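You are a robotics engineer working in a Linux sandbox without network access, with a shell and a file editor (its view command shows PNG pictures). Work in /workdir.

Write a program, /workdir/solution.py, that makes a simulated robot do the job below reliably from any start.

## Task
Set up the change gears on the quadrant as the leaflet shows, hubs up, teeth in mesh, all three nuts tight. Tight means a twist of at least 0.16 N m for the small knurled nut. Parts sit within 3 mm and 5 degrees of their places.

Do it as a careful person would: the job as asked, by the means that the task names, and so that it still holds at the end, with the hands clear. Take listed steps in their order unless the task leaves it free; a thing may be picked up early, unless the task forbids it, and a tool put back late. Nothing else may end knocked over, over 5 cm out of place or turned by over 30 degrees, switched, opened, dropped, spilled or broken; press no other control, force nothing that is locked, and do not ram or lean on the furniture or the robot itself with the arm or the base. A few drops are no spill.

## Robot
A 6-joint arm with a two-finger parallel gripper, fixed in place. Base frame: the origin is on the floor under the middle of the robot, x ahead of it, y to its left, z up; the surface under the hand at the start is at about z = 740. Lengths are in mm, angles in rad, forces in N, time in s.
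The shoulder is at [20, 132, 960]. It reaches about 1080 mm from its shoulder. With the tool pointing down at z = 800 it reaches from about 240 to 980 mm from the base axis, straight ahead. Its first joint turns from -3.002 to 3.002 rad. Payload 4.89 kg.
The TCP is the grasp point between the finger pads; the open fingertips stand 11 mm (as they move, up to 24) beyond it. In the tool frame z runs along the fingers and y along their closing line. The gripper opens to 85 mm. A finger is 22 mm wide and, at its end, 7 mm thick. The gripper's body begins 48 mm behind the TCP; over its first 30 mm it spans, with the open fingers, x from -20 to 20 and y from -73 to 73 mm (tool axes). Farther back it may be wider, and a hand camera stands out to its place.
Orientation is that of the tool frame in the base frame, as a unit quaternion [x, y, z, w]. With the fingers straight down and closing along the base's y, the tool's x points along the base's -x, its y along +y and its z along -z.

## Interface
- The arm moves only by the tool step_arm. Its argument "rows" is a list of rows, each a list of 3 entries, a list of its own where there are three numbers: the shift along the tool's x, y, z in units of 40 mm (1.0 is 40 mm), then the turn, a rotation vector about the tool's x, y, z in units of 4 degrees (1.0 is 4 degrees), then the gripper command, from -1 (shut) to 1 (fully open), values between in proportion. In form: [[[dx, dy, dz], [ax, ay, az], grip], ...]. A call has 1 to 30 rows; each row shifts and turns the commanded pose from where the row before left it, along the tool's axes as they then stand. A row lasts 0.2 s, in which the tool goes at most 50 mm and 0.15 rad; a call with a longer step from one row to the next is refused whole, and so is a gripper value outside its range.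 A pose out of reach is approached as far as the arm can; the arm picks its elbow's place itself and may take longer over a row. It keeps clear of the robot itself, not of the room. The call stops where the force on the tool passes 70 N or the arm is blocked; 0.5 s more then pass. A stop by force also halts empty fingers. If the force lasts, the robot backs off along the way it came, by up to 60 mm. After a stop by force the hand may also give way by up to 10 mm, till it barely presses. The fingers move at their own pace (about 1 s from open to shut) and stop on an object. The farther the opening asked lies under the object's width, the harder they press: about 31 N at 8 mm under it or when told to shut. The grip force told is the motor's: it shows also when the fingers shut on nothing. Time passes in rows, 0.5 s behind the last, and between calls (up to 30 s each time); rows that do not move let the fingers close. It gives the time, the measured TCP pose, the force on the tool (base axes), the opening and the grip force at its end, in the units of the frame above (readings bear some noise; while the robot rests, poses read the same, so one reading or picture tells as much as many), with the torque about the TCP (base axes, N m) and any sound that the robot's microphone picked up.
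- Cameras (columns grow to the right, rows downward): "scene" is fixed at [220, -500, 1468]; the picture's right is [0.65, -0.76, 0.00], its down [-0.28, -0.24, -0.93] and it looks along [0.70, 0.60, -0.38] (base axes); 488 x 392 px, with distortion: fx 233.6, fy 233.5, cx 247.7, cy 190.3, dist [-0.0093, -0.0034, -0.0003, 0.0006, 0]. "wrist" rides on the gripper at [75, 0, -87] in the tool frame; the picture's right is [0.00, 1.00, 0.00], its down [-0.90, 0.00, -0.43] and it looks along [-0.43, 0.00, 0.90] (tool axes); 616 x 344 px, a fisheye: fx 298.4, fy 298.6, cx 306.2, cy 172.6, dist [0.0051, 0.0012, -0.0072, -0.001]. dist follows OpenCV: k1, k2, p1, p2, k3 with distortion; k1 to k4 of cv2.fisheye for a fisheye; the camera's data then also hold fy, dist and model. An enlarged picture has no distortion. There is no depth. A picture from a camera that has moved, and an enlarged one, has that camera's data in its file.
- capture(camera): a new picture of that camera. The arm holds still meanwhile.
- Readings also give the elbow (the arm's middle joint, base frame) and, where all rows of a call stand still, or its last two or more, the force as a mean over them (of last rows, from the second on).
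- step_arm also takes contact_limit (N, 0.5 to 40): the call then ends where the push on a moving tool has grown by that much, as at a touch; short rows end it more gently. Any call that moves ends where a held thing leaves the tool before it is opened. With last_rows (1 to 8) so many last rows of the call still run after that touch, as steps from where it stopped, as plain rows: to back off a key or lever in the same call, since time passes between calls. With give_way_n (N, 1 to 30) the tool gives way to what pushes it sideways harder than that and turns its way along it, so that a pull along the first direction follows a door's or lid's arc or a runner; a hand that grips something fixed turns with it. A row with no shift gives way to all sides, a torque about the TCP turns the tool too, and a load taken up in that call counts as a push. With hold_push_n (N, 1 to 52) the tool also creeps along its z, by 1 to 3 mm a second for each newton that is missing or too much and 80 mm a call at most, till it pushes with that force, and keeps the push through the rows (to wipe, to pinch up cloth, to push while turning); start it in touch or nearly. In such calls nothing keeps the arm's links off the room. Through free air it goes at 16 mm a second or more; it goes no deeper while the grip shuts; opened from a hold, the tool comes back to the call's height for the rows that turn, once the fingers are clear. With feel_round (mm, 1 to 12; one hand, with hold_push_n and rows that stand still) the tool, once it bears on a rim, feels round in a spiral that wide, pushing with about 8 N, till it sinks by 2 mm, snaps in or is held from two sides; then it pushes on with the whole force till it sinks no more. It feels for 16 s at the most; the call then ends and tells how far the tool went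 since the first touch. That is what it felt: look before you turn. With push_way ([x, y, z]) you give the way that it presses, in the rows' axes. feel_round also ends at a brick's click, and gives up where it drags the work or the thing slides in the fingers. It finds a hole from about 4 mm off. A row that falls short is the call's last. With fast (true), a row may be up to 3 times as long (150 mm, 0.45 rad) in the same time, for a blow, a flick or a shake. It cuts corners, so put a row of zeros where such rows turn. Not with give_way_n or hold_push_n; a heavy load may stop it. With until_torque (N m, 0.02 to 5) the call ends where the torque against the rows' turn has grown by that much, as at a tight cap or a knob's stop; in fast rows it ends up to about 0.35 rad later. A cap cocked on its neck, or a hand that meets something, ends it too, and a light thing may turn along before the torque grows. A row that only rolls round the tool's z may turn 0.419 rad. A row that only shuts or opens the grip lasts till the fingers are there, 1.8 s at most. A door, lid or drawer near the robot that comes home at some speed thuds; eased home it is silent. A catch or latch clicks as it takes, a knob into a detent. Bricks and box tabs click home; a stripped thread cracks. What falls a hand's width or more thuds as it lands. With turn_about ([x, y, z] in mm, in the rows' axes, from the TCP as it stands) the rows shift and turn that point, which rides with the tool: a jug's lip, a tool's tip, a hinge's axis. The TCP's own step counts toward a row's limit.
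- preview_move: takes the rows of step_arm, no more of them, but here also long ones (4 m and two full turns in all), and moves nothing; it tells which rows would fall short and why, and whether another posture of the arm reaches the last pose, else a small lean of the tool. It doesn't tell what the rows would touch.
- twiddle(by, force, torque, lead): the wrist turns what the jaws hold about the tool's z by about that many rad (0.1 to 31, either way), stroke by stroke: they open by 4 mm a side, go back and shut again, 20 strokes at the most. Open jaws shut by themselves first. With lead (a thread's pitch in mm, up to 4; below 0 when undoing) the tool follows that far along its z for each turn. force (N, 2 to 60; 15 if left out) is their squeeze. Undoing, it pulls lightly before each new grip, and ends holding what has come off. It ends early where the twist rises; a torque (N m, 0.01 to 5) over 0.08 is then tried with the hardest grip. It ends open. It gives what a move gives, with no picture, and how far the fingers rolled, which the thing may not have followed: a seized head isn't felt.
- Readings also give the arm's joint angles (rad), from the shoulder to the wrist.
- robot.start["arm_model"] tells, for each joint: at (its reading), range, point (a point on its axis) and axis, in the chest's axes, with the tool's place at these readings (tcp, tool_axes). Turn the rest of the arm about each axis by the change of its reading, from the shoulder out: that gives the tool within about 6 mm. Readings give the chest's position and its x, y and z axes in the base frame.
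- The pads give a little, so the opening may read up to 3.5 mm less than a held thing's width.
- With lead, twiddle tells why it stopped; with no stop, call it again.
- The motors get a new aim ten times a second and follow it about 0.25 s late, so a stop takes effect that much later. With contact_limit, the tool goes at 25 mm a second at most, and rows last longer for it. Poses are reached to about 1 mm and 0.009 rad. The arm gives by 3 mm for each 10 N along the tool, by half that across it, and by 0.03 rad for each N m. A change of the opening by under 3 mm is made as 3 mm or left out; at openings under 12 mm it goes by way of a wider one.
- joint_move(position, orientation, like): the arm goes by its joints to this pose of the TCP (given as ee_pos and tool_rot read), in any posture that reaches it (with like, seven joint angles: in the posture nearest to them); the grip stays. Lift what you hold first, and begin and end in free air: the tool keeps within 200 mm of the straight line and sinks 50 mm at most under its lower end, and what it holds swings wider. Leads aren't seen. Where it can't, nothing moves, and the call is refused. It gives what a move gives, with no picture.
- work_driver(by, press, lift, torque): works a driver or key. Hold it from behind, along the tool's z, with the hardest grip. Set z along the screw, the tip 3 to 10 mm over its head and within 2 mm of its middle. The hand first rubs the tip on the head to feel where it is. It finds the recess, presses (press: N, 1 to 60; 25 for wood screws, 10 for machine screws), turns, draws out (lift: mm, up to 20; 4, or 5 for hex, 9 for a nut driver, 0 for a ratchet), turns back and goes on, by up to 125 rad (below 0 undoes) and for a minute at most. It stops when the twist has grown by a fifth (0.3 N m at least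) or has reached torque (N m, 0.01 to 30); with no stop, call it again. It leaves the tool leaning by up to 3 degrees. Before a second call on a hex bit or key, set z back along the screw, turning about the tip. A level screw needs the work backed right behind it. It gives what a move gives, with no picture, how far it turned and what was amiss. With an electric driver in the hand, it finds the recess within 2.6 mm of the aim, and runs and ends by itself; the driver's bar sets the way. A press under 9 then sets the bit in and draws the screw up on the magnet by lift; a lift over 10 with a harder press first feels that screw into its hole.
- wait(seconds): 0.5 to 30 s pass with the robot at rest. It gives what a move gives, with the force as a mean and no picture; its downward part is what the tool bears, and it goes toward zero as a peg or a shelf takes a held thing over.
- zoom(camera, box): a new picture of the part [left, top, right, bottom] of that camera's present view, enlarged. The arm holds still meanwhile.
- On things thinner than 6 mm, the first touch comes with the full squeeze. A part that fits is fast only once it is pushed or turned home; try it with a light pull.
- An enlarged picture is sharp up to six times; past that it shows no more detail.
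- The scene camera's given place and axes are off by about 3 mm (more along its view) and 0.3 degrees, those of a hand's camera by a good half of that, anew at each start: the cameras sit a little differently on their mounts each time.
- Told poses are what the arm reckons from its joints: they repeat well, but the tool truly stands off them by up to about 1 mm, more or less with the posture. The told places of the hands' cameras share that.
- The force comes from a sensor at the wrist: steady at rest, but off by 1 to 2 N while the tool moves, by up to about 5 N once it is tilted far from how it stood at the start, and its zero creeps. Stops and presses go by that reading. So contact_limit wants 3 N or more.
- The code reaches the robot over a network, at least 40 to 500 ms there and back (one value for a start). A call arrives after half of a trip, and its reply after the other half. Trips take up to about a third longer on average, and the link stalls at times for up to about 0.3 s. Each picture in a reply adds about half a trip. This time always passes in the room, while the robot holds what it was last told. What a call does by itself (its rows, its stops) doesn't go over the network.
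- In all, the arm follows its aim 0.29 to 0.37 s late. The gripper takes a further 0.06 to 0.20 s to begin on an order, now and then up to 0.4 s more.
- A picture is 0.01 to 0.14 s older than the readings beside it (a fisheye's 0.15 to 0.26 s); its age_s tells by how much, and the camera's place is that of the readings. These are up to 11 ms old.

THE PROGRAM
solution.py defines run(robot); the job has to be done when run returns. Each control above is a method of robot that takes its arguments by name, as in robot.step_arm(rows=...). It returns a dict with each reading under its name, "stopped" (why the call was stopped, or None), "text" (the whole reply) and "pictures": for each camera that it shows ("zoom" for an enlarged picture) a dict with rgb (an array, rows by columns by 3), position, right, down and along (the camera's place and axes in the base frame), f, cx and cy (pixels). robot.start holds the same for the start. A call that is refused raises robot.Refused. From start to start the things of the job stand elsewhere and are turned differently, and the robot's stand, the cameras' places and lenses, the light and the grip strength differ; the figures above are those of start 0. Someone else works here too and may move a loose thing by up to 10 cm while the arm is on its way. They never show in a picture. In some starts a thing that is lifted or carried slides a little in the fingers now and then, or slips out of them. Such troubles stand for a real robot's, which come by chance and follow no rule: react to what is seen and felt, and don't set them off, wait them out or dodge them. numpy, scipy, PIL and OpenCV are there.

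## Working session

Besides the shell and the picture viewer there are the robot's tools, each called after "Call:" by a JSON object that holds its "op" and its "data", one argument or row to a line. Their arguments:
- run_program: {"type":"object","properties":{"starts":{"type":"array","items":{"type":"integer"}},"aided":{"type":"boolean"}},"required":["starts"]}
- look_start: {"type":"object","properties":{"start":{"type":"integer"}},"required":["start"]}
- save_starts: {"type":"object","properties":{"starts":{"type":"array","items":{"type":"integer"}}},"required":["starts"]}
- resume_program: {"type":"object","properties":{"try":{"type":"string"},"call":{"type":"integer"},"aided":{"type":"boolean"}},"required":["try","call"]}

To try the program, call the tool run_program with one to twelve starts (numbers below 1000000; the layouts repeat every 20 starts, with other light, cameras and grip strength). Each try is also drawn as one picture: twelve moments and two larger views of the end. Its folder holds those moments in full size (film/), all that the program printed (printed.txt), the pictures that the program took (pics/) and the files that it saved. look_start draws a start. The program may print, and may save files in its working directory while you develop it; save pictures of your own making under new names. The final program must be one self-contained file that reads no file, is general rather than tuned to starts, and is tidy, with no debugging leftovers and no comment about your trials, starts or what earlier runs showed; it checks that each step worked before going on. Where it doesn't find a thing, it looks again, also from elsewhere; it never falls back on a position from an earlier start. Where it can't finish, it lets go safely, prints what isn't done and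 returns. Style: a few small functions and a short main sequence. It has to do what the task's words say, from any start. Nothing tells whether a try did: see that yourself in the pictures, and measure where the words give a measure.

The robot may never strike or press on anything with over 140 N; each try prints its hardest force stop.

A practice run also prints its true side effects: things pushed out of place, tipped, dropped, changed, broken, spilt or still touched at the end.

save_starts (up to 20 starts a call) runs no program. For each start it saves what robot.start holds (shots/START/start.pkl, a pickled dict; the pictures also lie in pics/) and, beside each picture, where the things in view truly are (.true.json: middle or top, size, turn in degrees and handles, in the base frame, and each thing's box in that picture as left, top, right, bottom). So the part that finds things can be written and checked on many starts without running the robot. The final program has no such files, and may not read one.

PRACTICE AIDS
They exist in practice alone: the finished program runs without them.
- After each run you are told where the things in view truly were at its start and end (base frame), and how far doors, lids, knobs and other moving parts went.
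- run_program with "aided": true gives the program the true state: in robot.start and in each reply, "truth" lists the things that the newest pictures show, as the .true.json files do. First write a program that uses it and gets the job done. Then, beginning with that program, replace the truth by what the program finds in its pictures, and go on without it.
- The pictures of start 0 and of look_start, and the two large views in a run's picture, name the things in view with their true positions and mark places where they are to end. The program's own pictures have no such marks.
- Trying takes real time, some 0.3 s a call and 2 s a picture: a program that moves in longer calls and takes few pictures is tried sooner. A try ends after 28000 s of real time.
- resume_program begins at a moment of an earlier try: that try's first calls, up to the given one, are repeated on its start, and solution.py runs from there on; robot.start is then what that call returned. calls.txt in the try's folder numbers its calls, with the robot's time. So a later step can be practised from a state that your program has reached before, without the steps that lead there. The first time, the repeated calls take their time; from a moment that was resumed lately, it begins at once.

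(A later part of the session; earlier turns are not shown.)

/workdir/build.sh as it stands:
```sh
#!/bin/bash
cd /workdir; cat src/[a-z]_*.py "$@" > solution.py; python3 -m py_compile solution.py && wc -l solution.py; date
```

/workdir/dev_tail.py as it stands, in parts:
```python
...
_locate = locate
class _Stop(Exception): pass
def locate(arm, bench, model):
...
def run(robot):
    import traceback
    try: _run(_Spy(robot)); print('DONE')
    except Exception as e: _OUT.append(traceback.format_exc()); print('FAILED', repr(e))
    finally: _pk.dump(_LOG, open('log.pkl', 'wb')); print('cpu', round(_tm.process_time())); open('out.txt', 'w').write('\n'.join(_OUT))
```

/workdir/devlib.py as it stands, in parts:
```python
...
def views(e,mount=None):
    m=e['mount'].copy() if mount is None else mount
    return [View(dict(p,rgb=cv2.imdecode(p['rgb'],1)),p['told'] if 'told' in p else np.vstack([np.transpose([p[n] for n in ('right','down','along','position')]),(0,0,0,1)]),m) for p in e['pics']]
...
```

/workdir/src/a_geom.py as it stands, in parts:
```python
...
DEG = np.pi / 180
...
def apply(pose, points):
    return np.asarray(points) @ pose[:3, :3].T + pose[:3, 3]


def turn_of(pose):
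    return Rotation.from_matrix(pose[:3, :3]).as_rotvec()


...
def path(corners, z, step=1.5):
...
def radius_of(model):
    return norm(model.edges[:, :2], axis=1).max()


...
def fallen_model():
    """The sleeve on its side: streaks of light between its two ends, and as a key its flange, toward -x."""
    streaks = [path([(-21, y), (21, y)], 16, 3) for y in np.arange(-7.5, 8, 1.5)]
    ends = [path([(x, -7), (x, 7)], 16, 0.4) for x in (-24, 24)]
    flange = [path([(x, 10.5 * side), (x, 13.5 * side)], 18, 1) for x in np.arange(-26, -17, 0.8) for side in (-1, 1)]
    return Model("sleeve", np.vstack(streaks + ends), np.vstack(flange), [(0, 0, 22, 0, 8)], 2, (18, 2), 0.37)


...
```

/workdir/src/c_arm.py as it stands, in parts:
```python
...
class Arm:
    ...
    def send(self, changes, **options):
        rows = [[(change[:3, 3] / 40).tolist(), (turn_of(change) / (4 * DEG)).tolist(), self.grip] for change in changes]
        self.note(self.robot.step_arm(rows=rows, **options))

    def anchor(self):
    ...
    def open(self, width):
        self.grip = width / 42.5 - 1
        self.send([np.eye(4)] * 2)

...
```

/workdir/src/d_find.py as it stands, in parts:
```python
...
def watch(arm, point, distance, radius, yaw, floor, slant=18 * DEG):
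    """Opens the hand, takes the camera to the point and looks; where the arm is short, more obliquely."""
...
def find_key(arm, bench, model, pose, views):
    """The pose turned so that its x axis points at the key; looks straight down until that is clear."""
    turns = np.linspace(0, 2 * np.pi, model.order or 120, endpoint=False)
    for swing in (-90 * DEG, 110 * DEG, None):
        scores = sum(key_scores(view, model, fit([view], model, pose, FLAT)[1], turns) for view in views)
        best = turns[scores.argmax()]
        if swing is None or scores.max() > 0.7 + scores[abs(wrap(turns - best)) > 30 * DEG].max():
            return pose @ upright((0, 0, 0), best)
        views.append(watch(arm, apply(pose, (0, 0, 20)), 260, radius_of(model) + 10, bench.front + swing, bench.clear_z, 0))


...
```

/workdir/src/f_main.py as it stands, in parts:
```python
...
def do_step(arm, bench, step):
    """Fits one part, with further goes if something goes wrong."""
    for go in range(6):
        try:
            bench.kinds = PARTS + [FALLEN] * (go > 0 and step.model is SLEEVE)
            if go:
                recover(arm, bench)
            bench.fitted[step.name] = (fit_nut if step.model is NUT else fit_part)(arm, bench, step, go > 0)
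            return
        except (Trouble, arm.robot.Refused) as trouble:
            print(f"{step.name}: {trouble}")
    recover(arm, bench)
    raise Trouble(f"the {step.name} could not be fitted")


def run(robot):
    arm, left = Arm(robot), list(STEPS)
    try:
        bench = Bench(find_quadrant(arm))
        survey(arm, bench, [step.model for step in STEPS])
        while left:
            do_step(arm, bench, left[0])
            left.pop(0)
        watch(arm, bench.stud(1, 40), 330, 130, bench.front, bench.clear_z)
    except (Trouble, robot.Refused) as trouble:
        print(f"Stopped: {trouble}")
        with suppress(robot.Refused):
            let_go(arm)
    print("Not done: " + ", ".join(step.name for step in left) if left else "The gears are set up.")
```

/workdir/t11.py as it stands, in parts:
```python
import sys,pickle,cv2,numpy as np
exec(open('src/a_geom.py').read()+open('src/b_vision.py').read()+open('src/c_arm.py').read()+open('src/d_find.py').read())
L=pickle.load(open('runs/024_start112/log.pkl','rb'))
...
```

```bash
cd /workdir && python3 mkstate.py 016_start106 211 "[5,6,7]" "nut"; ./build.sh state.py dev_tail.py
```

```text
1025 solution.py
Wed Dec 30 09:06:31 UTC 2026
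```

Call:
{"op": "resume_program", "data": {
  "try": "016_start106",
  "call": 211
}}

```text
start 106: the program ran to its end; ended at 2486 s after 206 calls; force stops 0; side effects: none; picture: runs/030_start106/film.png
truly, at the start (base frame, mm): keyed sleeve middle [647.0, 408.0, 764.0], turned 14.0 degrees; bright steel gear middle [579.0, 411.0, 751.0], turned -92.0 degrees; black keyed gear middle [777.0, -27.0, 751.0], turned -177.0 degrees; bronze keyed gear middle [758.0, 345.0, 751.0], turned -117.0 degrees; brown fibre gear middle [678.0, 495.0, 751.0], turned -178.0 degrees; small knurled nut middle [722.0, 279.0, 746.0], turned 23.0 degrees; small knurled nut middle [508.0, -17.0, 746.0], turned -105.0 degrees; small knurled nut middle [785.0, 116.0, 746.0], turned -159.0 degrees
truly, at the end (base frame, mm): keyed sleeve middle [640.0, 210.0, 788.0], turned 3.0 degrees; bright steel gear middle [619.0, 267.0, 779.0], turned -130.0 degrees; black keyed gear middle [640.0, 210.0, 779.0], turned 5.0 degrees; bronze keyed gear middle [640.0, 210.0, 801.0], turned 5.0 degrees; brown fibre gear middle [621.0, 153.0, 801.0], turned 137.0 degrees; small knurled nut middle [785.0, 269.0, 746.0], turned 37.0 degrees; small knurled nut middle [508.0, -17.0, 746.0], turned -105.0 degrees; small knurled nut middle [620.0, 266.0, 797.0], turned -70.0 degrees; leaflet middle [962.0, 247.0, 873.0], turned -91.0 degrees
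first nut: resumed @ 2
first nut: it did not come tight @ 77
first nut: it did not come tight @ 108
first nut: it did not come tight @ 139
first nut: it did not come tight @ 170
first nut: it did not come tight @ 201
FAILED Trouble('the first nut could not be fitted') @ 206
cpu 67 @ 206
```

```bash
cd /workdir && grep -v "fit#" runs/030_start106/out.txt | cut -c1-330 | sed -n 1,62p
```

```text
 [2] t420.3 joint_move {} p[619.8, 224.2, 914.8] F[0.3, 0.3, -0.5] M[-0.04, 0.04, 0.0] w51.7 g0.0 
===== first nut call 2
first nut: resumed
 [5] t424.6 joint_move {} p[619.7, 224.2, 965.1] F[-0.1, 0.4, -0.2] M[-0.06, -0.03, 0.01] w63.6 g0.0 
 [10] t442.4 step_arm {'contact_limit': 3} p[619.1, 267.7, 814.0] F[-1.8, -0.4, 5.5] M[-0.1, -0.02, 0.01] w13.7 g0.1 stopped in row 30: TOUCH
   nut rise -12.05
  search nut [0.15] [621. 266. 808.]
  search nut [0.79] [684. 172. 750.]
  search nut [0.76] [684. 173. 746.]
 [27] t503.6 step_arm {'contact_limit': 6} p[696.9, 172.4, 767.7] F[-2.9, 0.2, -0.2] M[-0.01, -0.35, 0.03] w37.2 g0.1 
 [28] t505.3 step_arm {} p[696.9, 172.3, 767.8] F[-2.9, 0.5, -0.1] M[-0.05, -0.36, 0.05] w25.6 g39.5 
 [29] t509.7 step_arm {} p[639.7, 60.7, 799.0] F[-0.5, 0.7, -0.2] M[-0.11, -0.07, 0.03] w26.0 g40.2 
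 [30] t513.9 step_arm {'contact_limit': 5} p[639.9, 60.6, 767.9] F[-0.2, 0.1, 0.3] M[0.0, 0.02, 0.02] w26.0 g39.9 stopped in row 18: TOUCH
 [33] t518.0 joint_move {} p[639.7, 60.7, 818.2] F[-0.1, 0.3, -0.4] M[-0.05, -0.01, 0.0] w37.6 g0.1 
  search nut [0.88] [640.  61. 740.]
  search nut [0.93] [641.  61. 740.]
  search nut [0.68] [640.  60. 740.]
 [41] t533.0 step_arm {'contact_limit': 6} p[639.8, 60.5, 765.2] F[-0.5, 0.2, 0.7] M[-0.03, -0.07, 0.03] w37.2 g0.0 
 [42] t534.4 step_arm {} p[639.9, 60.6, 766.1] F[-0.4, 0.5, 0.4] M[-0.07, -0.04, 0.03] w25.6 g39.5 
 [43] t539.2 step_arm {} p[619.0, 267.4, 842.3] F[0.1, 0.1, -0.1] M[-0.02, 0.01, 0.02] w25.6 g40.1 
   in hand [ 0.33 -0.09 25.85] moved [0.32 0.1  0.17] [ 0.28  0.42 -0.  ]
 [45] t540.5 step_arm {'contact_limit': 8} p[619.3, 267.0, 838.5] F[-0.3, 0.1, 0.1] M[-0.02, -0.06, 0.03] w25.6 g40.1 
 [46] t541.6 step_arm {'contact_limit': 8} p[619.3, 267.5, 836.0] F[0.1, 0.2, 0.5] M[-0.04, 0.02, 0.01] w25.6 g40.3 
 [47] t542.5 step_arm {'contact_limit': 8} p[619.1, 267.4, 833.7] F[0.2, 0.1, 0.1] M[-0.01, 0.03, 0.02] w25.6 g38.9 
 [48] t544.6 step_arm {'contact_limit': 8} p[619.3, 267.4, 821.9] F[-0.2, 0.5, -0.4] M[-0.08, -0.03, 0.03] w25.6 g40.1 
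 [51] t548.8 joint_move {} p[619.3, 267.4, 871.5] F[-0.8, 0.3, 0.0] M[-0.05, -0.11, 0.0] w37.6 g0.1 
 [54] t556.8 step_arm {'contact_limit': 3} p[618.8, 267.8, 826.7] F[0.1, 0.6, 1.4] M[-0.12, 0.02, 0.03] w13.7 g0.2 stopped in row 20: TOUCH
   nut rise 0.65
 [58] t593.3 twiddle {'by': 7.8, 'force': 15, 'torque': 0.25, 'lead': 1.25} p[618.5, 266.9, 818.0] F[0.0, 0.6, 0.1] M[-0.09, -0.01, 0.02] w38.9 g0.0 fingers rolled: 7.802 | strokes: 4
 [60] t633.4 twiddle {'by': 7.8, 'force': 15, 'torque': 0.25, 'lead': 1.25} p[619.5, 268.6, 818.0] F[0.1, 0.5, 0.1] M[-0.07, 0.03, 0.02] w38.9 g0.0 fingers rolled: 7.802 | strokes: 4
 [62] t665.4 twiddle {'by': 7.8, 'force': 15, 'torque': 0.25, 'lead': 1.25} p[618.8, 267.2, 818.1] F[0.4, 0.0, -0.1] M[0.0, 0.05, 0.02] w38.9 g0.0 fingers rolled: 7.802 | strokes: 4
 [64] t705.7 twiddle {'by': 7.8, 'force': 15, 'torque': 0.25, 'lead': 1.25} p[618.7, 267.7, 817.9] F[0.5, 0.1, 0.0] M[0.0, 0.09, 0.01] w38.9 g0.1 fingers rolled: 7.802 | strokes: 4
 [66] t737.7 twiddle {'by': 7.8, 'force': 15, 'torque': 0.25, 'lead': 1.25} p[618.8, 267.7, 817.6] F[0.1, 0.2, 0.8] M[-0.02, 0.01, 0.01] w38.4 g0.0 fingers rolled: 7.802 | strokes: 4
 [68] t778.6 twiddle {'by': 7.8, 'force': 15, 'torque': 0.25, 'lead': 1.25} p[618.3, 267.3, 818.4] F[-0.2, 0.0, 0.5] M[0.03, -0.04, 0.01] w38.9 g0.0 fingers rolled: 7.802 | strokes: 4
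 [70] t810.7 twiddle {'by': 7.8, 'force': 15, 'torque': 0.25, 'lead': 1.25} p[619.5, 267.7, 818.8] F[0.1, 0.0, 0.2] M[0.0, 0.01, 0.02] w38.9 g0.1 fingers rolled: 7.802 | strokes: 4
 [72] t851.9 twiddle {'by': 7.8, 'force': 15, 'torque': 0.25, 'lead': 1.25} p[619.0, 267.4, 817.7] F[0.4, 0.6, 0.7] M[-0.08, 0.05, 0.01] w38.9 g0.2 fingers rolled: 7.802 | strokes: 4
 [74] t883.6 twiddle {'by': 7.8, 'force': 15, 'torque': 0.25, 'lead': 1.25} p[619.1, 267.9, 817.8] F[0.6, -0.3, 1.4] M[0.05, 0.07, 0.0] w38.9 g0.1 fingers rolled: 7.802 | strokes: 4
 [76] t924.5 twiddle {'by': 7.8, 'force': 15, 'torque': 0.25, 'lead': 1.25} p[619.2, 267.2, 817.7] F[-0.1, 0.3, 0.5] M[-0.04, -0.02, 0.01] w38.9 g0.1 fingers rolled: 7.802 | strokes: 4
first nut: it did not come tight
 [80] t929.8 joint_move {} p[618.9, 267.3, 868.1] F[-0.1, 0.2, -0.1] M[-0.03, -0.02, -0.01] w50.8 g0.1 
 [85] t945.1 step_arm {'contact_limit': 3} p[618.8, 267.7, 826.8] F[-0.4, -0.2, 1.6] M[0.02, -0.05, 0.03] w14.5 g0.0 stopped in row 21: TOUCH
   nut rise 0.75
 [89] t981.9 twiddle {'by': 7.8, 'force': 15, 'torque': 0.25, 'lead': 1.25} p[619.5, 266.6, 817.4] F[0.1, 0.8, 0.8] M[-0.12, 0.02, 0.01] w38.9 g0.0 fingers rolled: 7.802 | strokes: 4
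 [91] t1022.0 twiddle {'by': 7.8, 'force': 15, 'torque': 0.25, 'lead': 1.25} p[619.4, 267.1, 816.9] F[0.3, -0.3, 0.6] M[0.03, 0.03, 0.02] w38.9 g0.1 fingers rolled: 7.802 | strokes: 4
 [93] t1053.9 twiddle {'by': 7.8, 'force': 15, 'torque': 0.25, 'lead': 1.25} p[618.9, 267.1, 818.1] F[-0.2, 0.1, 0.5] M[-0.02, -0.05, 0.02] w38.9 g0.1 fingers rolled: 7.802 | strokes: 4
 [95] t1094.2 twiddle {'by': 7.8, 'force': 15, 'torque': 0.25, 'lead': 1.25} p[619.0, 267.6, 818.0] F[0.3, 0.3, 0.5] M[-0.04, 0.02, 0.02] w38.9 g0.0 fingers rolled: 7.802 | strokes: 4
 [97] t1126.5 twiddle {'by': 7.8, 'force': 15, 'torque': 0.25, 'lead': 1.25} p[618.7, 266.1, 817.8] F[0.3, -0.1, 0.9] M[0.01, 0.03, 0.01] w38.9 g0.0 fingers rolled: 7.802 | strokes: 4
 [99] t1167.6 twiddle {'by': 7.8, 'force': 15, 'torque': 0.25, 'lead': 1.25} p[618.7, 267.3, 818.1] F[0.1, -0.3, 0.6] M[0.06, 0.0, 0.02] w38.9 g0.1 fingers rolled: 7.802 | strokes: 4
 [101] t1199.8 twiddle {'by': 7.8, 'force': 15, 'torque': 0.25, 'lead': 1.25} p[619.8, 266.8, 818.3] F[0.2, 0.4, 0.8] M[-0.06, 0.02, 0.0] w38.9 g0.2 fingers rolled: 7.802 | strokes: 4
 [103] t1240.5 twiddle {'by': 7.8, 'force': 15, 'torque': 0.25, 'lead': 1.25} p[619.0, 267.3, 817.1] F[-0.4, 0.0, 0.2] M[0.01, -0.06, 0.01] w38.9 g0.1 fingers rolled: 7.802 | strokes: 4
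 [105] t1272.4 twiddle {'by': 7.8, 'force': 15, 'torque': 0.25, 'lead': 1.25} p[619.0, 267.4, 818.0] F[0.5, -0.1, 0.5] M[0.02, 0.07, 0.02] w38.9 g0.1 fingers rolled: 7.802 | strokes: 4
 [107] t1312.5 twiddle {'by': 7.8, 'force': 15, 'torque': 0.25, 'lead': 1.25} p[619.6, 267.6, 818.7] F[0.1, 0.2, 0.3] M[-0.03, -0.01, 0.01] w38.9 g0.1 fingers rolled: 7.802 | strokes: 4
first nut: it did not come tight
 [111] t1317.8 joint_move {} p[619.2, 267.5, 868.5] F[-0.1, 0.2, 0.4] M[-0.02, -0.02, 0.0] w50.8 g0.1 
 [116] t1333.2 step_arm {'contact_limit': 3} p[618.9, 267.7, 826.6] F[-0.2, -0.4, 1.1] M[0.06, -0.04, 0.03] w14.1 g0.0 stopped in row 21: TOUCH
   nut rise 0.55
 [120] t1369.7 twiddle {'by': 7.8, 'force': 15, 'torque': 0.25, 'lead': 1.25} p[619.0, 267.8, 818.7] F[0.2, 0.4, 0.4] M[-0.05, 0.01, 0.0] w38.9 g0.0 fingers rolled: 7.802 | strokes: 4
 [122] t1409.8 twiddle {'by': 7.8, 'force': 15, 'torque': 0.25, 'lead': 1.25} p[619.7, 268.4, 817.7] F[0.4, 0.0, 0.3] M[0.01, 0.04, 0.01] w38.9 g0.0 fingers rolled: 7.802 | strokes: 4
 [124] t1442.0 twiddle {'by': 7.8, 'force': 15, 'torque': 0.25, 'lead': 1.25} p[618.8, 266.5, 818.0] F[0.2, 0.0, 0.3] M[0.01, 0.03, 0.02] w38.9 g0.1 fingers rolled: 7.802 | strokes: 4
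 [126] t1483.0 twiddle {'by': 7.8, 'force': 15, 'torque': 0.25, 'lead': 1.25} p[619.4, 267.6, 818.3] F[0.1, -0.2, 1.1] M[0.03, 0.0, 0.02] w38.9 g0.0 fingers rolled: 7.802 | strokes: 4
 [128] t1514.9 twiddle {'by': 7.8, 'force': 15, 'torque': 0.25, 'lead': 1.25} p[619.0, 267.3, 818.5] F[0.0, -0.2, 0.4] M[0.05, -0.01, 0.01] w38.9 g0.1 fingers rolled: 7.802 | strokes: 4
 [130] t1555.6 twiddle {'by': 7.8, 'force': 15, 'torque': 0.25, 'lead': 1.25} p[619.9, 267.6, 817.2] F[-0.2, 0.0, 0.5] M[0.0, -0.04, 0.01] w38.9 g0.0 fingers rolled: 7.802 | strokes: 4
```

```bash
cd /workdir && grep -v "fit#" runs/027_start112/out.txt | cut -c1-220 | sed -n 1,50p; grep -v "fit#" runs/028_start113/out.txt | cut -c1-250 | sed -n 1,22p
```

```text
 [2] t130.6 joint_move {} p[576.5, -184.0, 868.8] F[0.2, 0.4, 0.3] M[-0.04, 0.04, 0.0] w44.0 g0.1 
===== sleeve call 2
sleeve: resumed
 [5] t135.5 joint_move {} p[576.4, -183.8, 918.7] F[0.7, -0.3, -0.4] M[0.04, 0.11, 0.0] w56.0 g0.0 
  search sleeve [0.35] [ 566. -257.  740.]
  search sleeve [0.41] [ 567. -256.  740.]
  search sleeve [0.32] [ 565. -258.  740.]
  search sleeve [0.54] [ 564. -258.  740.]
   key -55.4 4 0.84 0.44 []
  search sleeve [0.23] [ 568. -258.  740.]
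 [27] t194.8 step_arm {'contact_limit': 6} p[568.2, -258.0, 766.5] F[0.3, -0.1, 0.3] M[0.0, 0.05, 0.02] w29.2 g0.0 
 [28] t196.7 step_arm {} p[568.0, -258.0, 765.4] F[0.1, 0.3, 1.3] M[-0.06, 0.02, 0.01] w17.6 g24.7 
 [29] t202.1 step_arm {} p[477.3, -286.1, 800.7] F[0.0, 0.2, 0.2] M[-0.03, 0.0, 0.0] w17.6 g24.6 
 [30] t207.0 step_arm {'contact_limit': 5} p[477.2, -285.9, 765.5] F[0.1, -0.1, 0.7] M[-0.01, 0.02, 0.03] w17.6 g24.9 stopped in row 21: TOUCH
 [33] t212.2 joint_move {} p[477.0, -286.9, 816.0] F[-0.1, 0.4, 0.3] M[-0.05, -0.02, 0.0] w29.6 g0.0 
  search sleeve [0.22, 0.15, 0.15] [ 472. -276.  740.]
  search sleeve [0.3, 0.14] [ 469. -277.  740.]
  search sleeve [0.22, 0.14] [ 469. -278.  740.]
  search sleeve [0.3, 0.15] [ 471. -277.  740.]
  search sleeve [0.63] [ 460. -267.  740.]
  search sleeve [0.51] [ 461. -267.  740.]
   key -123.7 4 1.01 0.29 []
  search sleeve [0.45] [ 460. -269.  740.]
 [56] t280.0 step_arm {'contact_limit': 6} p[448.7, -286.0, 764.9] F[1.1, -2.2, -0.5] M[0.27, 0.02, 0.31] w29.2 g0.0 
 [57] t281.7 step_arm {} p[448.7, -286.0, 764.9] F[1.1, -2.3, -0.3] M[0.25, 0.02, 0.29] w18.0 g24.7 
 [58] t286.2 step_arm {} p[486.7, -238.7, 819.9] F[-0.5, 0.7, -0.1] M[-0.07, -0.11, 0.04] w18.0 g24.8 
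 [59] t290.9 step_arm {'contact_limit': 5} p[486.7, -239.1, 788.0] F[-0.3, 0.5, 1.9] M[-0.06, -0.14, 0.04] w18.0 g24.5 stopped in row 19: TOUCH
 [62] t295.8 joint_move {} p[486.9, -239.2, 837.7] F[-0.4, 0.6, 0.4] M[-0.06, -0.09, 0.02] w30.4 g0.2 
  search sleeve [0.89, 0.23, 0.09] [ 477. -249.  740.]
  search sleeve [0.92] [ 477. -250.  740.]
   key -168.1 2 1.39 0.69 []
  search sleeve [0.04] [ 481. -248.  741.]
sleeve: it has been moved
 [72] t317.5 joint_move {} p[477.1, -249.2, 880.9] F[0.1, -0.1, -0.6] M[0.01, 0.03, 0.0] w40.8 g0.1 
  search sleeve [0.85, 0.21, 0.07] [ 468. -188.  740.]
  search sleeve [0.91] [ 468. -189.  740.]
   key -168.0 2 1.84 0.98 []
  search sleeve [0.78] [ 467. -189.  740.]
 [84] t346.8 step_arm {'contact_limit': 6} p[466.0, -188.1, 785.6] F[0.5, 0.3, 0.9] M[-0.04, 0.07, 0.02] w28.8 g0.0 
 [85] t348.6 step_arm {} p[466.1, -188.1, 785.5] F[0.6, 0.1, 1.2] M[-0.01, 0.09, 0.02] w18.0 g24.8 
 [86] t351.8 step_arm {} p[532.3, -279.5, 820.5] F[-0.1, 0.5, -0.2] M[-0.07, 0.01, 0.01] w18.0 g25.3 
 [87] t354.8 step_arm {} p[596.1, -367.0, 883.3] F[0.0, 0.5, 0.3] M[-0.08, 0.0, 0.01] w0.0 g19.8 heard: thud | stopped in row 10: the held thing left the tool; the commanded pose is now the measured one
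sleeve: the arm was stopped on its way
 [90] t359.7 joint_move {} p[596.4, -367.8, 934.2] F[0.4, 0.1, 0.3] M[-0.01, 0.06, 0.0] w12.0 g0.0 
  search sleeve [0.64] [ 576. -243.  740.]
  search sleeve [0.66] [ 576. -242.  740.]
   key 164.4 4 1.3 0.6 []
  search sleeve [0.48] [ 575. -246.  740.]
 [106] t399.9 step_arm {'contact_limit': 6} p[574.4, -245.8, 773.3] F[-1.1, 0.2, 2.3] M[0.01, -0.08, 0.03] w29.2 g0.2 stopped in row 10: TOUCH
sleeve: the fingers met something
 [2] t177.9 joint_move {} p[837.9, -55.6, 860.6] F[0.0, 0.1, 0.0] M[-0.02, 0.01, 0.0] w56.4 g0.0 
 [5] t182.2 joint_move {} p[837.7, -55.4, 910.6] F[0.2, 0.3, -0.5] M[-0.05, 0.03, 0.0] w68.4 g0.0 
  search black gear [0.46] [ 797. -108.  753.]
   key -97.5 2 1.87 0.25 []
  search black gear [0.7] [ 796. -108.  757.]
 [17] t243.0 step_arm {'contact_limit': 6} p[796.0, -123.8, 789.3] F[-1.1, 1.7, 0.8] M[-0.22, -0.16, -0.07] w41.2 g0.1 
 [18] t245.1 step_arm {} p[796.0, -123.9, 789.3] F[-1.2, 1.2, 0.9] M[-0.21, -0.17, -0.05] w29.5 g38.8 
 [19] t247.1 step_arm {} p[791.0, -126.2, 824.5] F[-0.6, 1.9, -2.8] M[-0.28, -0.09, -0.05] w29.5 g38.6 
 [20] t249.9 step_arm {} p[724.9, -143.8, 827.1] F[-0.5, -0.2, 0.4] M[0.02, -0.07, 0.02] w0.0 g20.6 stopped in row 12: the held thing left the tool; the commanded pose is now the measured one
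trouble the arm was stopped on its way
 [23] t254.0 joint_move {} p[724.7, -144.0, 876.8] F[-0.1, -0.2, -0.7] M[0.04, -0.02, 0.0] w12.0 g0.1 
  search black gear [0.45] [ 733. -135.  737.]
   key -101.4 2 1.98 0.27 []
  search black gear [0.71] [ 731. -134.  741.]
 [35] t315.9 step_arm {'contact_limit': 6} p[730.6, -134.1, 776.0] F[-0.6, 0.1, 0.3] M[-0.03, -0.09, 0.02] w40.8 g0.0 
 [36] t317.4 step_arm {} p[730.6, -134.1, 776.2] F[-0.4, 0.0, 1.0] M[-0.17, -0.01, 0.03] w29.5 g38.5 
   in hand [-0.1   0.08 36.15] moved [ 0.09 -0.17  0.64] [-0.65 -0.02 -0.15]
 [38] t320.7 step_arm {} p[724.4, -143.8, 811.0] F[-0.1, 0.4, -3.7] M[-0.05, 0.0, 0.02] w29.5 g39.3 
 [39] t325.3 step_arm {'contact_limit': 5} p[724.7, -144.1, 776.3] F[-0.2, 0.0, -2.7] M[0.02, -0.03, 0.01] w29.5 g38.9 stopped in row 20: TOUCH
 [42] t329.4 joint_move {} p[724.3, -144.2, 826.2] F[0.3, -0.2, -0.2] M[0.03, 0.04, 0.01] w41.5 g0.1 
DONE
cpu 197
```

```bash
cd /workdir && grep -n "drop" runs/016_start106/out.txt; cat dev_drop.py | head -50; grep -h -B7 -A3 "nut rise" runs/015_start68/out.txt | grep -v "fit#" | cut -c1-260 | head -24
```

```text
172:drop second nut r 45 state 189 [([-58.0, 145.0, 6.0], 0), ([95.0, 145.0, 6.0], 0)]
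184:drop second nut r 17 state 211 [([-58.0, 145.0, 6.0], 0), ([39.0, 46.0, 11.0], 148)]


_carry = carry
def _save(arm, bench):
    _pk.dump((bench.__dict__ | dict(loose=[(t.model.name, t.pose, t.score) for t in bench.loose], ghosts=[], kinds=None, fitted={k: (t.model.name, t.pose) for k, t in bench.fitted.items()}), arm.mount, arm.eye, {k: v for k, v in arm.lens.items()}, arm.aim, arm.grip), open(f'state_{arm.robot.n}.pkl', 'wb'))
def _drop_step(arm, bench, step, rng):
    for go in range(4):
        thing = locate(arm, bench, step.model)
        take(arm, bench, thing, seat_of(arm, bench, step))
        goal = raised(seat_of(arm, bench, step), STUDS[step.stud][3] - step.seat + 12)
        goal[2, 3] = bench.z + 99
        d = (arm.load_pose() - goal)[:3, 3] * (1, 1, 0); d /= norm(d); r = rng.uniform(10, 75)
        carry(arm, bench, frame(d * (r + 50)) @ goal)
        a = arm.placing(frame(d * (r + 20)) @ goal); b = arm.placing(frame(d * (r - 40)) @ goal)
        arm.move(a, step=20); arm.grip = (arm.width + 14) / 42.5 - 1; arm.move(b, step=20)
        name = step.model.name.split()[0]
        let_go(arm); point = arm.pose[:3, 3].copy(); point[2] = bench.z + 25
        _save(arm, bench); n = arm.robot.n
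        vs = [watch(arm, point, 330, 150, bench.front, bench.clear_z, 0), watch(arm, point, 260, 130, bench.front + 70 * DEG, bench.clear_z, 25 * DEG)]
        tr = [t for t in _STATE['truth'] if name in t['name']]
        _LOG.append(dict(kind='drop', model=step.model.name, pics=[_pic(v) for v in vs], mount=arm.mount.copy(), truth=_STATE['truth'], point=point, n=n, q=bench.quadrant))
        zs = [t['centre'][2] for t in tr]
        print('drop', step.name, 'r', round(r), 'state', n, [(apply(inv(bench.quadrant), t['centre']).round().tolist(), t['tilt']) for t in tr if abs(apply(inv(bench.quadrant), t['centre'])[:2]).max() < 200])
        if not tr or any(abs(z - {'sleeve': 764, 'nut': 746}.get(name, 751)) > 1.5 for z in zs): return
        scan(arm, bench, point)
def _run(robot):
    arm = Arm(robot); rng = np.random.default_rng(int(arm.lens['rgb'].sum()))
    bench = Bench(find_quadrant(arm)); survey(arm, bench, [step.model for step in STEPS])
    k = rng.choice([0, 1, 2, 3, 4, 5, 5, 5])
    for step in STEPS[:k]: do_step(arm, bench, step)
    _drop_step(arm, bench, STEPS[rng.integers(5, 8) if k == 5 else k], rng)
   in hand [ 0.82  0.   26.03] moved [ 0.12  0.6  -0.04] [0.07 0.3  0.  ]
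 [230] t487.2 step_arm {'contact_limit': 8} p[733.5, -286.0, 838.6] F[-0.4, 0.4, -0.6] M[0.0, -0.05, 0.02] w26.1 g24.5 
 [231] t488.4 step_arm {'contact_limit': 8} p[733.4, -286.0, 835.5] F[-0.3, -0.1, -0.6] M[0.03, -0.06, -0.02] w26.1 g24.6 
 [232] t489.4 step_arm {'contact_limit': 8} p[732.7, -285.2, 834.2] F[-0.3, 0.3, -0.5] M[-0.01, -0.06, 0.02] w26.1 g24.8 
 [233] t491.6 step_arm {'contact_limit': 8} p[732.6, -285.6, 824.7] F[-0.3, -0.2, -1.2] M[0.08, -0.02, -0.01] w26.1 g24.6 stopped in row 7: TOUCH
 [236] t496.1 joint_move {} p[732.5, -285.2, 874.6] F[-0.6, 0.4, -0.9] M[-0.02, -0.08, -0.02] w38.9 g0.2 
 [239] t502.7 step_arm {'contact_limit': 3} p[732.4, -285.1, 834.4] F[-0.5, 0.2, 0.2] M[0.02, -0.07, -0.02] w13.6 g0.0 stopped in row 12: TOUCH
   nut rise 8.54
 [243] t539.6 twiddle {'by': 7.8, 'force': 15, 'torque': 0.25, 'lead': 1.25} p[732.2, -285.0, 816.3] F[-0.6, 0.4, -0.7] M[-0.03, -0.05, 0.0] w38.9 g0.0 fingers rolled: 7.802 | strokes: 4
 [245] t580.4 twiddle {'by': 7.8, 'force': 15, 'torque': 0.25, 'lead': 1.25} p[732.3, -285.0, 816.3] F[-0.6, 0.5, -0.6] M[-0.04, -0.08, -0.04] w38.9 g0.1 fingers rolled: 7.802 | strokes: 4
 [247] t612.4 twiddle {'by': 7.8, 'force': 15, 'torque': 0.25, 'lead': 1.25} p[732.6, -284.9, 816.5] F[-0.1, 0.4, -0.4] M[-0.01, -0.01, -0.02] w38.9 g0.1 fingers rolled: 7.802 | strokes: 4
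 [249] t653.2 twiddle {'by': 7.8, 'force': 15, 'torque': 0.25, 'lead': 1.25} p[733.1, -285.5, 816.2] F[-0.3, 0.3, -0.1] M[0.0, -0.04, -0.01] w38.9 g0.0 fingers rolled: 7.802 | strokes: 4
 [251] t696.9 twiddle {'by': 7.8, 'force': 15, 'torque': 0.25, 'lead': 1.25} p[732.5, -285.1, 816.6] F[-1.0, 0.4, 0.2] M[-0.01, -0.14, 0.0] w38.9 g0.1 fingers rolled: 7.103 | strokes: 5 | stopped: it turns too hard, or the strokes slip, at about 0.24 N m
 [253] t744.0 twiddle {'by': 7.8, 'force': 15, 'torque': 0.25, 'lead': 1.25} p[732.4, -284.8, 816.8] F[-1.1, -0.3, -0.1] M[0.08, -0.17, 0.0] w38.9 g0.0 fingers rolled: 7.802 | strokes: 4
 [255] t775.4 twiddle {'by': 7.8, 'force': 15, 'torque': 0.25, 'lead': 1.25} p[732.4, -284.9, 818.0] F[0.1, 0.1, -0.5] M[0.02, 0.03, -0.02] w39.1 g0.1 fingers rolled: 3.421 | strokes: 4 | stopped: the twist at the wrist rose to the torque asked for
 [257] t778.4 joint_move {} p[732.4, -284.9, 868.2] F[-0.4, -0.1, -1.0] M[0.05, -0.08, -0.03] w39.1 g0.0 
 [260] t787.3 step_arm {'contact_limit': 3} p[732.6, -285.2, 827.0] F[-0.3, 0.2, 0.8] M[0.0, -0.03, -0.01] w13.9 g0.0 stopped in row 19: TOUCH
   nut rise 1.14
===== second nut call 261
  search nut [0.9] [ 573. -286.  740.]
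  search nut [0.93] [ 573. -287.  740.]
--
   in hand [ 0.37  0.07 26.13] moved [0.15 0.42 0.39] [-0.06  0.23 -0.  ]
 [274] t813.5 step_arm {'contact_limit': 8} p[706.8, -340.2, 860.9] F[-0.7, -0.2, -0.3] M[0.06, -0.1, -0.03] w26.1 g24.9 
```

```bash
cd /workdir && cp -r src src_old3 && python3 - <<'E'
import re
def sub(p,old,new):
    s=open(p).read(); assert old in s,(p,old); open(p,'w').write(s.replace(old,new))
sub('src/a_geom.py','''    flange = [path([(x, 10.5 * side), (x, 13.5 * side)], 18, 1) for x in np.arange(-26, -17, 0.8) for side in (-1, 1)]
''','''    flange = [path([(x, 10.5 * side), (x, 13.5 * side)], 18, 1)
              for x in np.arange(-26, -17, 0.8) for side in (-1, 1)]
''')
sub('src/c_arm.py','''        rows = [[(change[:3, 3] / 40).tolist(), (turn_of(change) / (4 * DEG)).tolist(), self.grip] for change in changes]
''','''        rows = [[(change[:3, 3] / 40).tolist(), (turn_of(change) / (4 * DEG)).tolist(), self.grip]
                for change in changes]
''')
sub('src/d_find.py','''        views.append(watch(arm, apply(pose, (0, 0, 20)), 260, radius_of(model) + 10, bench.front + swing, bench.clear_z, 0))
''','''        middle = apply(pose, (0, 0, 20))
        views.append(watch(arm, middle, 260, radius_of(model) + 10, bench.front + swing, bench.clear_z, 0))
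''')
sub('src/f_main.py','''        except (Trouble, arm.robot.Refused) as trouble:''','''        except Exception as trouble:''')
sub('src/f_main.py','''    except (Trouble, robot.Refused) as trouble:''','''    except Exception as trouble:''')
sub('dev_tail.py','class _Stop(Exception)','class _Stop(BaseException)')
sub('dev_tail.py','''    except Exception as e: _OUT''','''    except (Exception, _Stop) as e: _OUT''')
E
awk 'length>120{print FILENAME": "FNR}' src/*.py; ./build.sh dev_tail.py
```

```text
1004 solution.py
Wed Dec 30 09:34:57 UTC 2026
```

Call:
{"op": "run_program", "data": {
  "starts": [120,121,122,123,124,125,126,127,128,129,130,131]
}}

```text
start 120: the program ran to its end; ended at 3210 s after 407 calls; force stops 0; side effects: none; picture: runs/031_start120/film.png
truly, at the start (base frame, mm): keyed sleeve middle [557.0, 531.0, 764.0], turned -141.0 degrees; bright steel gear middle [748.0, 425.0, 751.0], turned -160.0 degrees; black keyed gear middle [697.0, 169.0, 751.0], turned 24.0 degrees; bronze keyed gear middle [548.0, 142.0, 751.0], turned 32.0 degrees; brown fibre gear middle [441.0, 611.0, 751.0], turned -63.0 degrees; small knurled nut middle [474.0, 113.0, 746.0], turned -73.0 degrees; small knurled nut middle [699.0, 31.0, 746.0], turned -20.0 degrees; small knurled nut middle [651.0, 39.0, 746.0], turned 99.0 degrees
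truly, at the end (base frame, mm): keyed sleeve middle [590.0, 310.0, 788.0], turned -156.0 degrees; bright steel gear middle [569.0, 367.0, 779.0], turned -130.0 degrees; black keyed gear middle [590.0, 310.0, 779.0], turned -155.0 degrees; bronze keyed gear middle [590.0, 310.0, 801.0], turned -155.0 degrees; brown fibre gear middle [572.0, 253.0, 801.0], turned -89.0 degrees; small knurled nut middle [474.0, 113.0, 746.0], turned -73.0 degrees; small knurled nut middle [699.0, 31.0, 746.0], turned -20.0 degrees; small knurled nut middle [569.0, 367.0, 797.0], turned 154.0 degrees
black gear: it has been moved @ 104
first nut: it did not come tight @ 244
first nut: it did not come tight @ 275
first nut: it did not come tight @ 306
first nut: it did not come tight @ 337
first nut: it did not come tight @ 368
first nut: it did not come tight @ 399
Stopped: the first nut could not be fitted @ 404
Not done: first nut, second nut, third nut @ 407
DONE @ 407
cpu 91 @ 407

start 121: the program ran to its end; ended at 1135 s after 308 calls; force stops 0; side effects: none; picture: runs/031_start121/film.png
truly, at the start (base frame, mm): keyed sleeve middle [821.0, -408.0, 764.0], turned 4.0 degrees; bright steel gear middle [859.0, -203.0, 751.0], turned 82.0 degrees; black keyed gear middle [576.0, -212.0, 751.0], turned 24.0 degrees; bronze keyed gear middle [1066.0, -161.0, 751.0], turned 135.0 degrees; brown fibre gear middle [874.0, 38.0, 751.0], turned -26.0 degrees; small knurled nut middle [717.0, -429.0, 746.0], turned -143.0 degrees; small knurled nut middle [644.0, -272.0, 746.0], turned -148.0 degrees; small knurled nut middle [564.0, -401.0, 746.0], turned -55.0 degrees
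truly, at the end (base frame, mm): bright steel gear middle [733.0, -285.0, 779.0], turned 50.0 degrees; black keyed gear middle [707.0, -339.0, 779.0], turned -21.0 degrees; bronze keyed gear middle [707.0, -340.0, 801.0], turned -20.0 degrees; brown fibre gear middle [654.0, -367.0, 801.0], turned -71.0 degrees; small knurled nut middle [733.0, -285.0, 797.0], turned -134.0 degrees; small knurled nut middle [653.0, -367.0, 819.0], turned -133.0 degrees; small knurled nut middle [707.0, -339.0, 819.0], turned -73.0 degrees; leaflet middle [880.0, -608.0, 873.0], turned -132.0 degrees
The gears are set up. @ 308
DONE @ 308
cpu 50 @ 308

start 122: the program ran to its end; ended at 1116 s after 290 calls; force stops 0; side effects: none; picture: runs/031_start122/film.png
truly, at the start (base frame, mm): keyed sleeve middle [527.0, -490.0, 764.0], turned -33.0 degrees; bright steel gear middle [726.0, -287.0, 751.0], turned 134.0 degrees; black keyed gear middle [518.0, -645.0, 751.0], turned -41.0 degrees; bronze keyed gear middle [894.0, -347.0, 751.0], turned -95.0 degrees; brown fibre gear middle [908.0, -206.0, 751.0], turned 18.0 degrees; small knurled nut middle [545.0, -335.0, 746.0], turned 156.0 degrees; small knurled nut middle [582.0, -386.0, 746.0], turned -119.0 degrees; small knurled nut middle [452.0, -546.0, 746.0], turned 117.0 degrees
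truly, at the end (base frame, mm): bright steel gear middle [697.0, -391.0, 779.0], turned 115.0 degrees; black keyed gear middle [671.0, -446.0, 779.0], turned -34.0 degrees; bronze keyed gear middle [672.0, -446.0, 801.0], turned -34.0 degrees; brown fibre gear middle [618.0, -473.0, 801.0], turned -20.0 degrees; small knurled nut middle [697.0, -391.0, 797.0], turned 166.0 degrees; small knurled nut middle [672.0, -446.0, 819.0], turned -103.0 degrees; small knurled nut middle [618.0, -473.0, 819.0], turned 127.0 degrees; leaflet middle [800.0, -686.0, 873.0], turned -121.0 degrees
The gears are set up. @ 290
DONE @ 290
cpu 46 @ 290

start 123: the program ran to its end; ended at 1304 s after 334 calls; force stops 0; side effects: none; picture: runs/031_start123/film.png
truly, at the start (base frame, mm): keyed sleeve middle [1003.0, -226.0, 764.0], turned 25.0 degrees; bright steel gear middle [940.0, -87.0, 751.0], turned 157.0 degrees; black keyed gear middle [620.0, -447.0, 751.0], turned -81.0 degrees; bronze keyed gear middle [853.0, -149.0, 751.0], turned -54.0 degrees; brown fibre gear middle [603.0, -136.0, 751.0], turned -83.0 degrees; small knurled nut middle [530.0, -550.0, 746.0], turned -177.0 degrees; small knurled nut middle [529.0, -412.0, 746.0], turned 115.0 degrees; small knurled nut middle [785.0, -333.0, 746.0], turned -63.0 degrees
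truly, at the end (base frame, mm): bright steel gear middle [697.0, -249.0, 779.0], turned 115.0 degrees; black keyed gear middle [672.0, -304.0, 779.0], turned -22.0 degrees; bronze keyed gear middle [672.0, -304.0, 801.0], turned -22.0 degrees; brown fibre gear middle [618.0, -332.0, 801.0], turned -115.0 degrees; small knurled nut middle [618.0, -331.0, 819.0], turned -143.0 degrees; small knurled nut middle [697.0, -249.0, 797.0], turned 157.0 degrees; small knurled nut middle [672.0, -304.0, 819.0], turned -69.0 degrees; leaflet middle [868.0, -518.0, 873.0], turned -139.0 degrees
sleeve: it has been moved @ 50
The gears are set up. @ 334
DONE @ 334
cpu 89 @ 334

start 124: the program ran to its end; ended at 1121 s after 320 calls; force stops 0; side effects: none; picture: runs/031_start124/film.png
truly, at the start (base frame, mm): keyed sleeve middle [730.0, -135.0, 764.0], turned -170.0 degrees; bright steel gear middle [631.0, -289.0, 751.0], turned 31.0 degrees; black keyed gear middle [459.0, -427.0, 751.0], turned 102.0 degrees; bronze keyed gear middle [869.0, -238.0, 751.0], turned -50.0 degrees; brown fibre gear middle [823.0, -85.0, 751.0], turned 89.0 degrees; small knurled nut middle [656.0, -216.0, 746.0], turned -156.0 degrees; small knurled nut middle [678.0, -443.0, 746.0], turned 9.0 degrees; small knurled nut middle [660.0, -682.0, 746.0], turned 128.0 degrees
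truly, at the end (base frame, mm): bright steel gear middle [697.0, -320.0, 779.0], turned 5.0 degrees; black keyed gear middle [672.0, -375.0, 779.0], turned 159.0 degrees; bronze keyed gear middle [672.0, -375.0, 801.0], turned 160.0 degrees; brown fibre gear middle [618.0, -402.0, 801.0], turned 54.0 degrees; small knurled nut middle [672.0, -375.0, 819.0], turned -175.0 degrees; small knurled nut middle [697.0, -320.0, 797.0], turned 20.0 degrees; small knurled nut middle [618.0, -402.0, 819.0], turned 154.0 degrees; leaflet middle [934.0, -511.0, 873.0], turned -131.0 degrees
steel gear: it has been moved @ 70
The gears are set up. @ 320
DONE @ 320
cpu 50 @ 320

start 125: the program ran to its end; ended at 1285 s after 354 calls; force stops 0; side effects: none; picture: runs/031_start125/film.png
truly, at the start (base frame, mm): keyed sleeve middle [535.0, -204.0, 764.0], turned 115.0 degrees; bright steel gear middle [790.0, -411.0, 751.0], turned -95.0 degrees; black keyed gear middle [484.0, -537.0, 751.0], turned -10.0 degrees; bronze keyed gear middle [639.0, -204.0, 751.0], turned -71.0 degrees; brown fibre gear middle [955.0, -228.0, 751.0], turned 149.0 degrees; small knurled nut middle [557.0, -405.0, 746.0], turned 152.0 degrees; small knurled nut middle [647.0, -483.0, 746.0], turned 99.0 degrees; small knurled nut middle [747.0, -482.0, 746.0], turned -119.0 degrees
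truly, at the end (base frame, mm): bright steel gear middle [733.0, -285.0, 779.0], turned -110.0 degrees; black keyed gear middle [707.0, -339.0, 779.0], turned 116.0 degrees; bronze keyed gear middle [707.0, -340.0, 801.0], turned 116.0 degrees; brown fibre gear middle [654.0, -367.0, 801.0], turned 113.0 degrees; small knurled nut middle [733.0, -285.0, 797.0], turned 157.0 degrees; small knurled nut middle [653.0, -367.0, 819.0], turned 115.0 degrees; small knurled nut middle [707.0, -339.0, 819.0], turned -98.0 degrees; leaflet middle [822.0, -643.0, 873.0], turned -142.0 degrees
bronze gear: the grip missed it @ 132
bronze gear: the arm was stopped on its way @ 156
The gears are set up. @ 354
DONE @ 354
cpu 144 @ 354

start 126: the program ran to its end; ended at 2298 s after 361 calls; force stops 0; side effects: none; picture: runs/031_start126/film.png
truly, at the start (base frame, mm): keyed sleeve middle [647.0, 408.0, 764.0], turned 14.0 degrees; bright steel gear middle [579.0, 411.0, 751.0], turned -92.0 degrees; black keyed gear middle [777.0, -27.0, 751.0], turned -177.0 degrees; bronze keyed gear middle [758.0, 345.0, 751.0], turned -117.0 degrees; brown fibre gear middle [678.0, 495.0, 751.0], turned -178.0 degrees; small knurled nut middle [722.0, 279.0, 746.0], turned 23.0 degrees; small knurled nut middle [508.0, -17.0, 746.0], turned -105.0 degrees; small knurled nut middle [785.0, 116.0, 746.0], turned -159.0 degrees
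truly, at the end (base frame, mm): bright steel gear middle [619.0, 267.0, 779.0], turned -135.0 degrees; black keyed gear middle [640.0, 210.0, 779.0], turned -1.0 degrees; bronze keyed gear middle [640.0, 210.0, 801.0], turned -1.0 degrees; brown fibre gear middle [622.0, 153.0, 801.0], turned 149.0 degrees; small knurled nut middle [619.0, 267.0, 797.0], turned 40.0 degrees; small knurled nut middle [621.0, 153.0, 819.0], turned -83.0 degrees; small knurled nut middle [640.0, 210.0, 819.0], turned -151.0 degrees; leaflet middle [962.0, 247.0, 873.0], turned -91.0 degrees
steel gear: it has been moved @ 74
third nut: it did not come tight @ 323
The gears are set up. @ 361
DONE @ 361
cpu 56 @ 361

start 127: the program ran to its end; ended at 1208 s after 327 calls; force stops 0; side effects: none; picture: runs/031_start127/film.png
truly, at the start (base frame, mm): keyed sleeve middle [539.0, -217.0, 764.0], turned 87.0 degrees; bright steel gear middle [722.0, -311.0, 751.0], turned 43.0 degrees; black keyed gear middle [614.0, -500.0, 751.0], turned -164.0 degrees; bronze keyed gear middle [757.0, -420.0, 751.0], turned 125.0 degrees; brown fibre gear middle [957.0, -131.0, 751.0], turned 118.0 degrees; small knurled nut middle [584.0, -245.0, 746.0], turned -55.0 degrees; small knurled nut middle [461.0, -571.0, 746.0], turned -156.0 degrees; small knurled nut middle [512.0, -696.0, 746.0], turned 33.0 degrees
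truly, at the end (base frame, mm): bright steel gear middle [627.0, -320.0, 779.0], turned -5.0 degrees; black keyed gear middle [601.0, -375.0, 779.0], turned 116.0 degrees; bronze keyed gear middle [601.0, -374.0, 801.0], turned 116.0 degrees; brown fibre gear middle [548.0, -402.0, 801.0], turned 86.0 degrees; small knurled nut middle [627.0, -320.0, 797.0], turned -37.0 degrees; small knurled nut middle [601.0, -375.0, 819.0], turned -124.0 degrees; small knurled nut middle [547.0, -402.0, 819.0], turned 59.0 degrees; leaflet middle [794.0, -626.0, 873.0], turned -141.0 degrees
The gears are set up. @ 327
DONE @ 327
cpu 83 @ 327

start 128: the program ran to its end; ended at 1161 s after 311 calls; force stops 0; side effects: none; picture: runs/031_start128/film.png
truly, at the start (base frame, mm): keyed sleeve middle [586.0, -155.0, 764.0], turned -148.0 degrees; bright steel gear middle [859.0, -228.0, 751.0], turned -37.0 degrees; black keyed gear middle [665.0, -519.0, 751.0], turned -5.0 degrees; bronze keyed gear middle [978.0, -189.0, 751.0], turned -122.0 degrees; brown fibre gear middle [841.0, -360.0, 751.0], turned -94.0 degrees; small knurled nut middle [506.0, -504.0, 746.0], turned 179.0 degrees; small knurled nut middle [572.0, -286.0, 746.0], turned -54.0 degrees; small knurled nut middle [534.0, -578.0, 746.0], turned 30.0 degrees
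truly, at the end (base frame, mm): bright steel gear middle [733.0, -285.0, 779.0], turned -65.0 degrees; black keyed gear middle [707.0, -339.0, 779.0], turned 156.0 degrees; bronze keyed gear middle [707.0, -340.0, 801.0], turned 156.0 degrees; brown fibre gear middle [654.0, -367.0, 801.0], turned -96.0 degrees; small knurled nut middle [653.0, -367.0, 819.0], turned -161.0 degrees; small knurled nut middle [707.0, -339.0, 819.0], turned -51.0 degrees; small knurled nut middle [733.0, -285.0, 797.0], turned 63.0 degrees; leaflet middle [931.0, -566.0, 873.0], turned -130.0 degrees
The gears are set up. @ 311
DONE @ 311
cpu 53 @ 311

start 129: the program ran to its end; ended at 1115 s after 311 calls; force stops 0; side effects: none; picture: runs/031_start129/film.png
truly, at the start (base frame, mm): keyed sleeve middle [486.0, -142.0, 764.0], turned -134.0 degrees; bright steel gear middle [771.0, -339.0, 751.0], turned 24.0 degrees; black keyed gear middle [570.0, -527.0, 751.0], turned 45.0 degrees; bronze keyed gear middle [623.0, -7.0, 751.0], turned -135.0 degrees; brown fibre gear middle [925.0, -147.0, 751.0], turned 62.0 degrees; small knurled nut middle [634.0, -475.0, 746.0], turned -42.0 degrees; small knurled nut middle [370.0, -430.0, 746.0], turned -111.0 degrees; small knurled nut middle [419.0, -527.0, 746.0], turned -173.0 degrees
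truly, at the end (base frame, mm): bright steel gear middle [662.0, -285.0, 779.0], turned 5.0 degrees; black keyed gear middle [636.0, -340.0, 779.0], turned 160.0 degrees; bronze keyed gear middle [636.0, -339.0, 801.0], turned 160.0 degrees; brown fibre gear middle [583.0, -367.0, 801.0], turned 19.0 degrees; small knurled nut middle [662.0, -285.0, 797.0], turned -22.0 degrees; small knurled nut middle [636.0, -340.0, 819.0], turned -79.0 degrees; small knurled nut middle [583.0, -367.0, 819.0], turned -134.0 degrees; leaflet middle [766.0, -626.0, 873.0], turned -133.0 degrees
The gears are set up. @ 311
DONE @ 311
cpu 79 @ 311

start 130: the program ran to its end; ended at 1094 s after 302 calls; force stops 0; side effects: none; picture: runs/031_start130/film.png
truly, at the start (base frame, mm): keyed sleeve middle [554.0, -297.0, 764.0], turned 30.0 degrees; bright steel gear middle [782.0, -413.0, 751.0], turned -107.0 degrees; black keyed gear middle [727.0, -513.0, 751.0], turned 75.0 degrees; bronze keyed gear middle [905.0, -309.0, 751.0], turned 123.0 degrees; brown fibre gear middle [785.0, -157.0, 751.0], turned -104.0 degrees; small knurled nut middle [825.0, -352.0, 746.0], turned 9.0 degrees; small knurled nut middle [556.0, -465.0, 746.0], turned -177.0 degrees; small knurled nut middle [450.0, -643.0, 746.0], turned -96.0 degrees
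truly, at the end (base frame, mm): bright steel gear middle [697.0, -320.0, 779.0], turned -125.0 degrees; black keyed gear middle [671.0, -375.0, 779.0], turned -24.0 degrees; bronze keyed gear middle [672.0, -375.0, 801.0], turned -24.0 degrees; brown fibre gear middle [618.0, -402.0, 801.0], turned -140.0 degrees; small knurled nut middle [618.0, -402.0, 819.0], turned 17.0 degrees; small knurled nut middle [672.0, -375.0, 819.0], turned -117.0 degrees; small knurled nut middle [697.0, -320.0, 797.0], turned -51.0 degrees; leaflet middle [859.0, -648.0, 873.0], turned -137.0 degrees
The gears are set up. @ 302
DONE @ 302
cpu 53 @ 302

start 131: the program ran to its end; ended at 1865 s after 444 calls; force stops 0; side effects: none; picture: runs/031_start131/film.png
truly, at the start (base frame, mm): keyed sleeve middle [500.0, 186.0, 764.0], turned 37.0 degrees; bright steel gear middle [750.0, 185.0, 751.0], turned -163.0 degrees; black keyed gear middle [556.0, -178.0, 751.0], turned 99.0 degrees; bronze keyed gear middle [516.0, 547.0, 751.0], turned -131.0 degrees; brown fibre gear middle [817.0, 491.0, 751.0], turned 177.0 degrees; small knurled nut middle [573.0, -69.0, 746.0], turned -73.0 degrees; small knurled nut middle [773.0, 85.0, 746.0], turned -26.0 degrees; small knurled nut middle [457.0, 116.0, 746.0], turned -59.0 degrees
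truly, at the end (base frame, mm): bright steel gear middle [619.0, 267.0, 779.0], turned 174.0 degrees; black keyed gear middle [640.0, 210.0, 779.0], turned 32.0 degrees; bronze keyed gear middle [640.0, 210.0, 801.0], turned 33.0 degrees; brown fibre gear middle [621.0, 152.0, 801.0], turned 167.0 degrees; small knurled nut middle [640.0, 210.0, 819.0], turned -21.0 degrees; small knurled nut middle [621.0, 153.0, 819.0], turned -11.0 degrees; small knurled nut middle [619.0, 267.0, 797.0], turned -21.0 degrees; leaflet middle [909.0, 124.0, 873.0], turned -91.0 degrees
steel gear: it has been moved @ 76
black gear: the arm was stopped on its way @ 119
bronze gear: the arm was stopped on its way @ 175
bronze gear: the arm was stopped on its way @ 200
bronze gear: the arm was stopped on its way @ 225
brown gear: the arm was stopped on its way @ 273
The gears are set up. @ 444
DONE @ 444
cpu 449 @ 444
```

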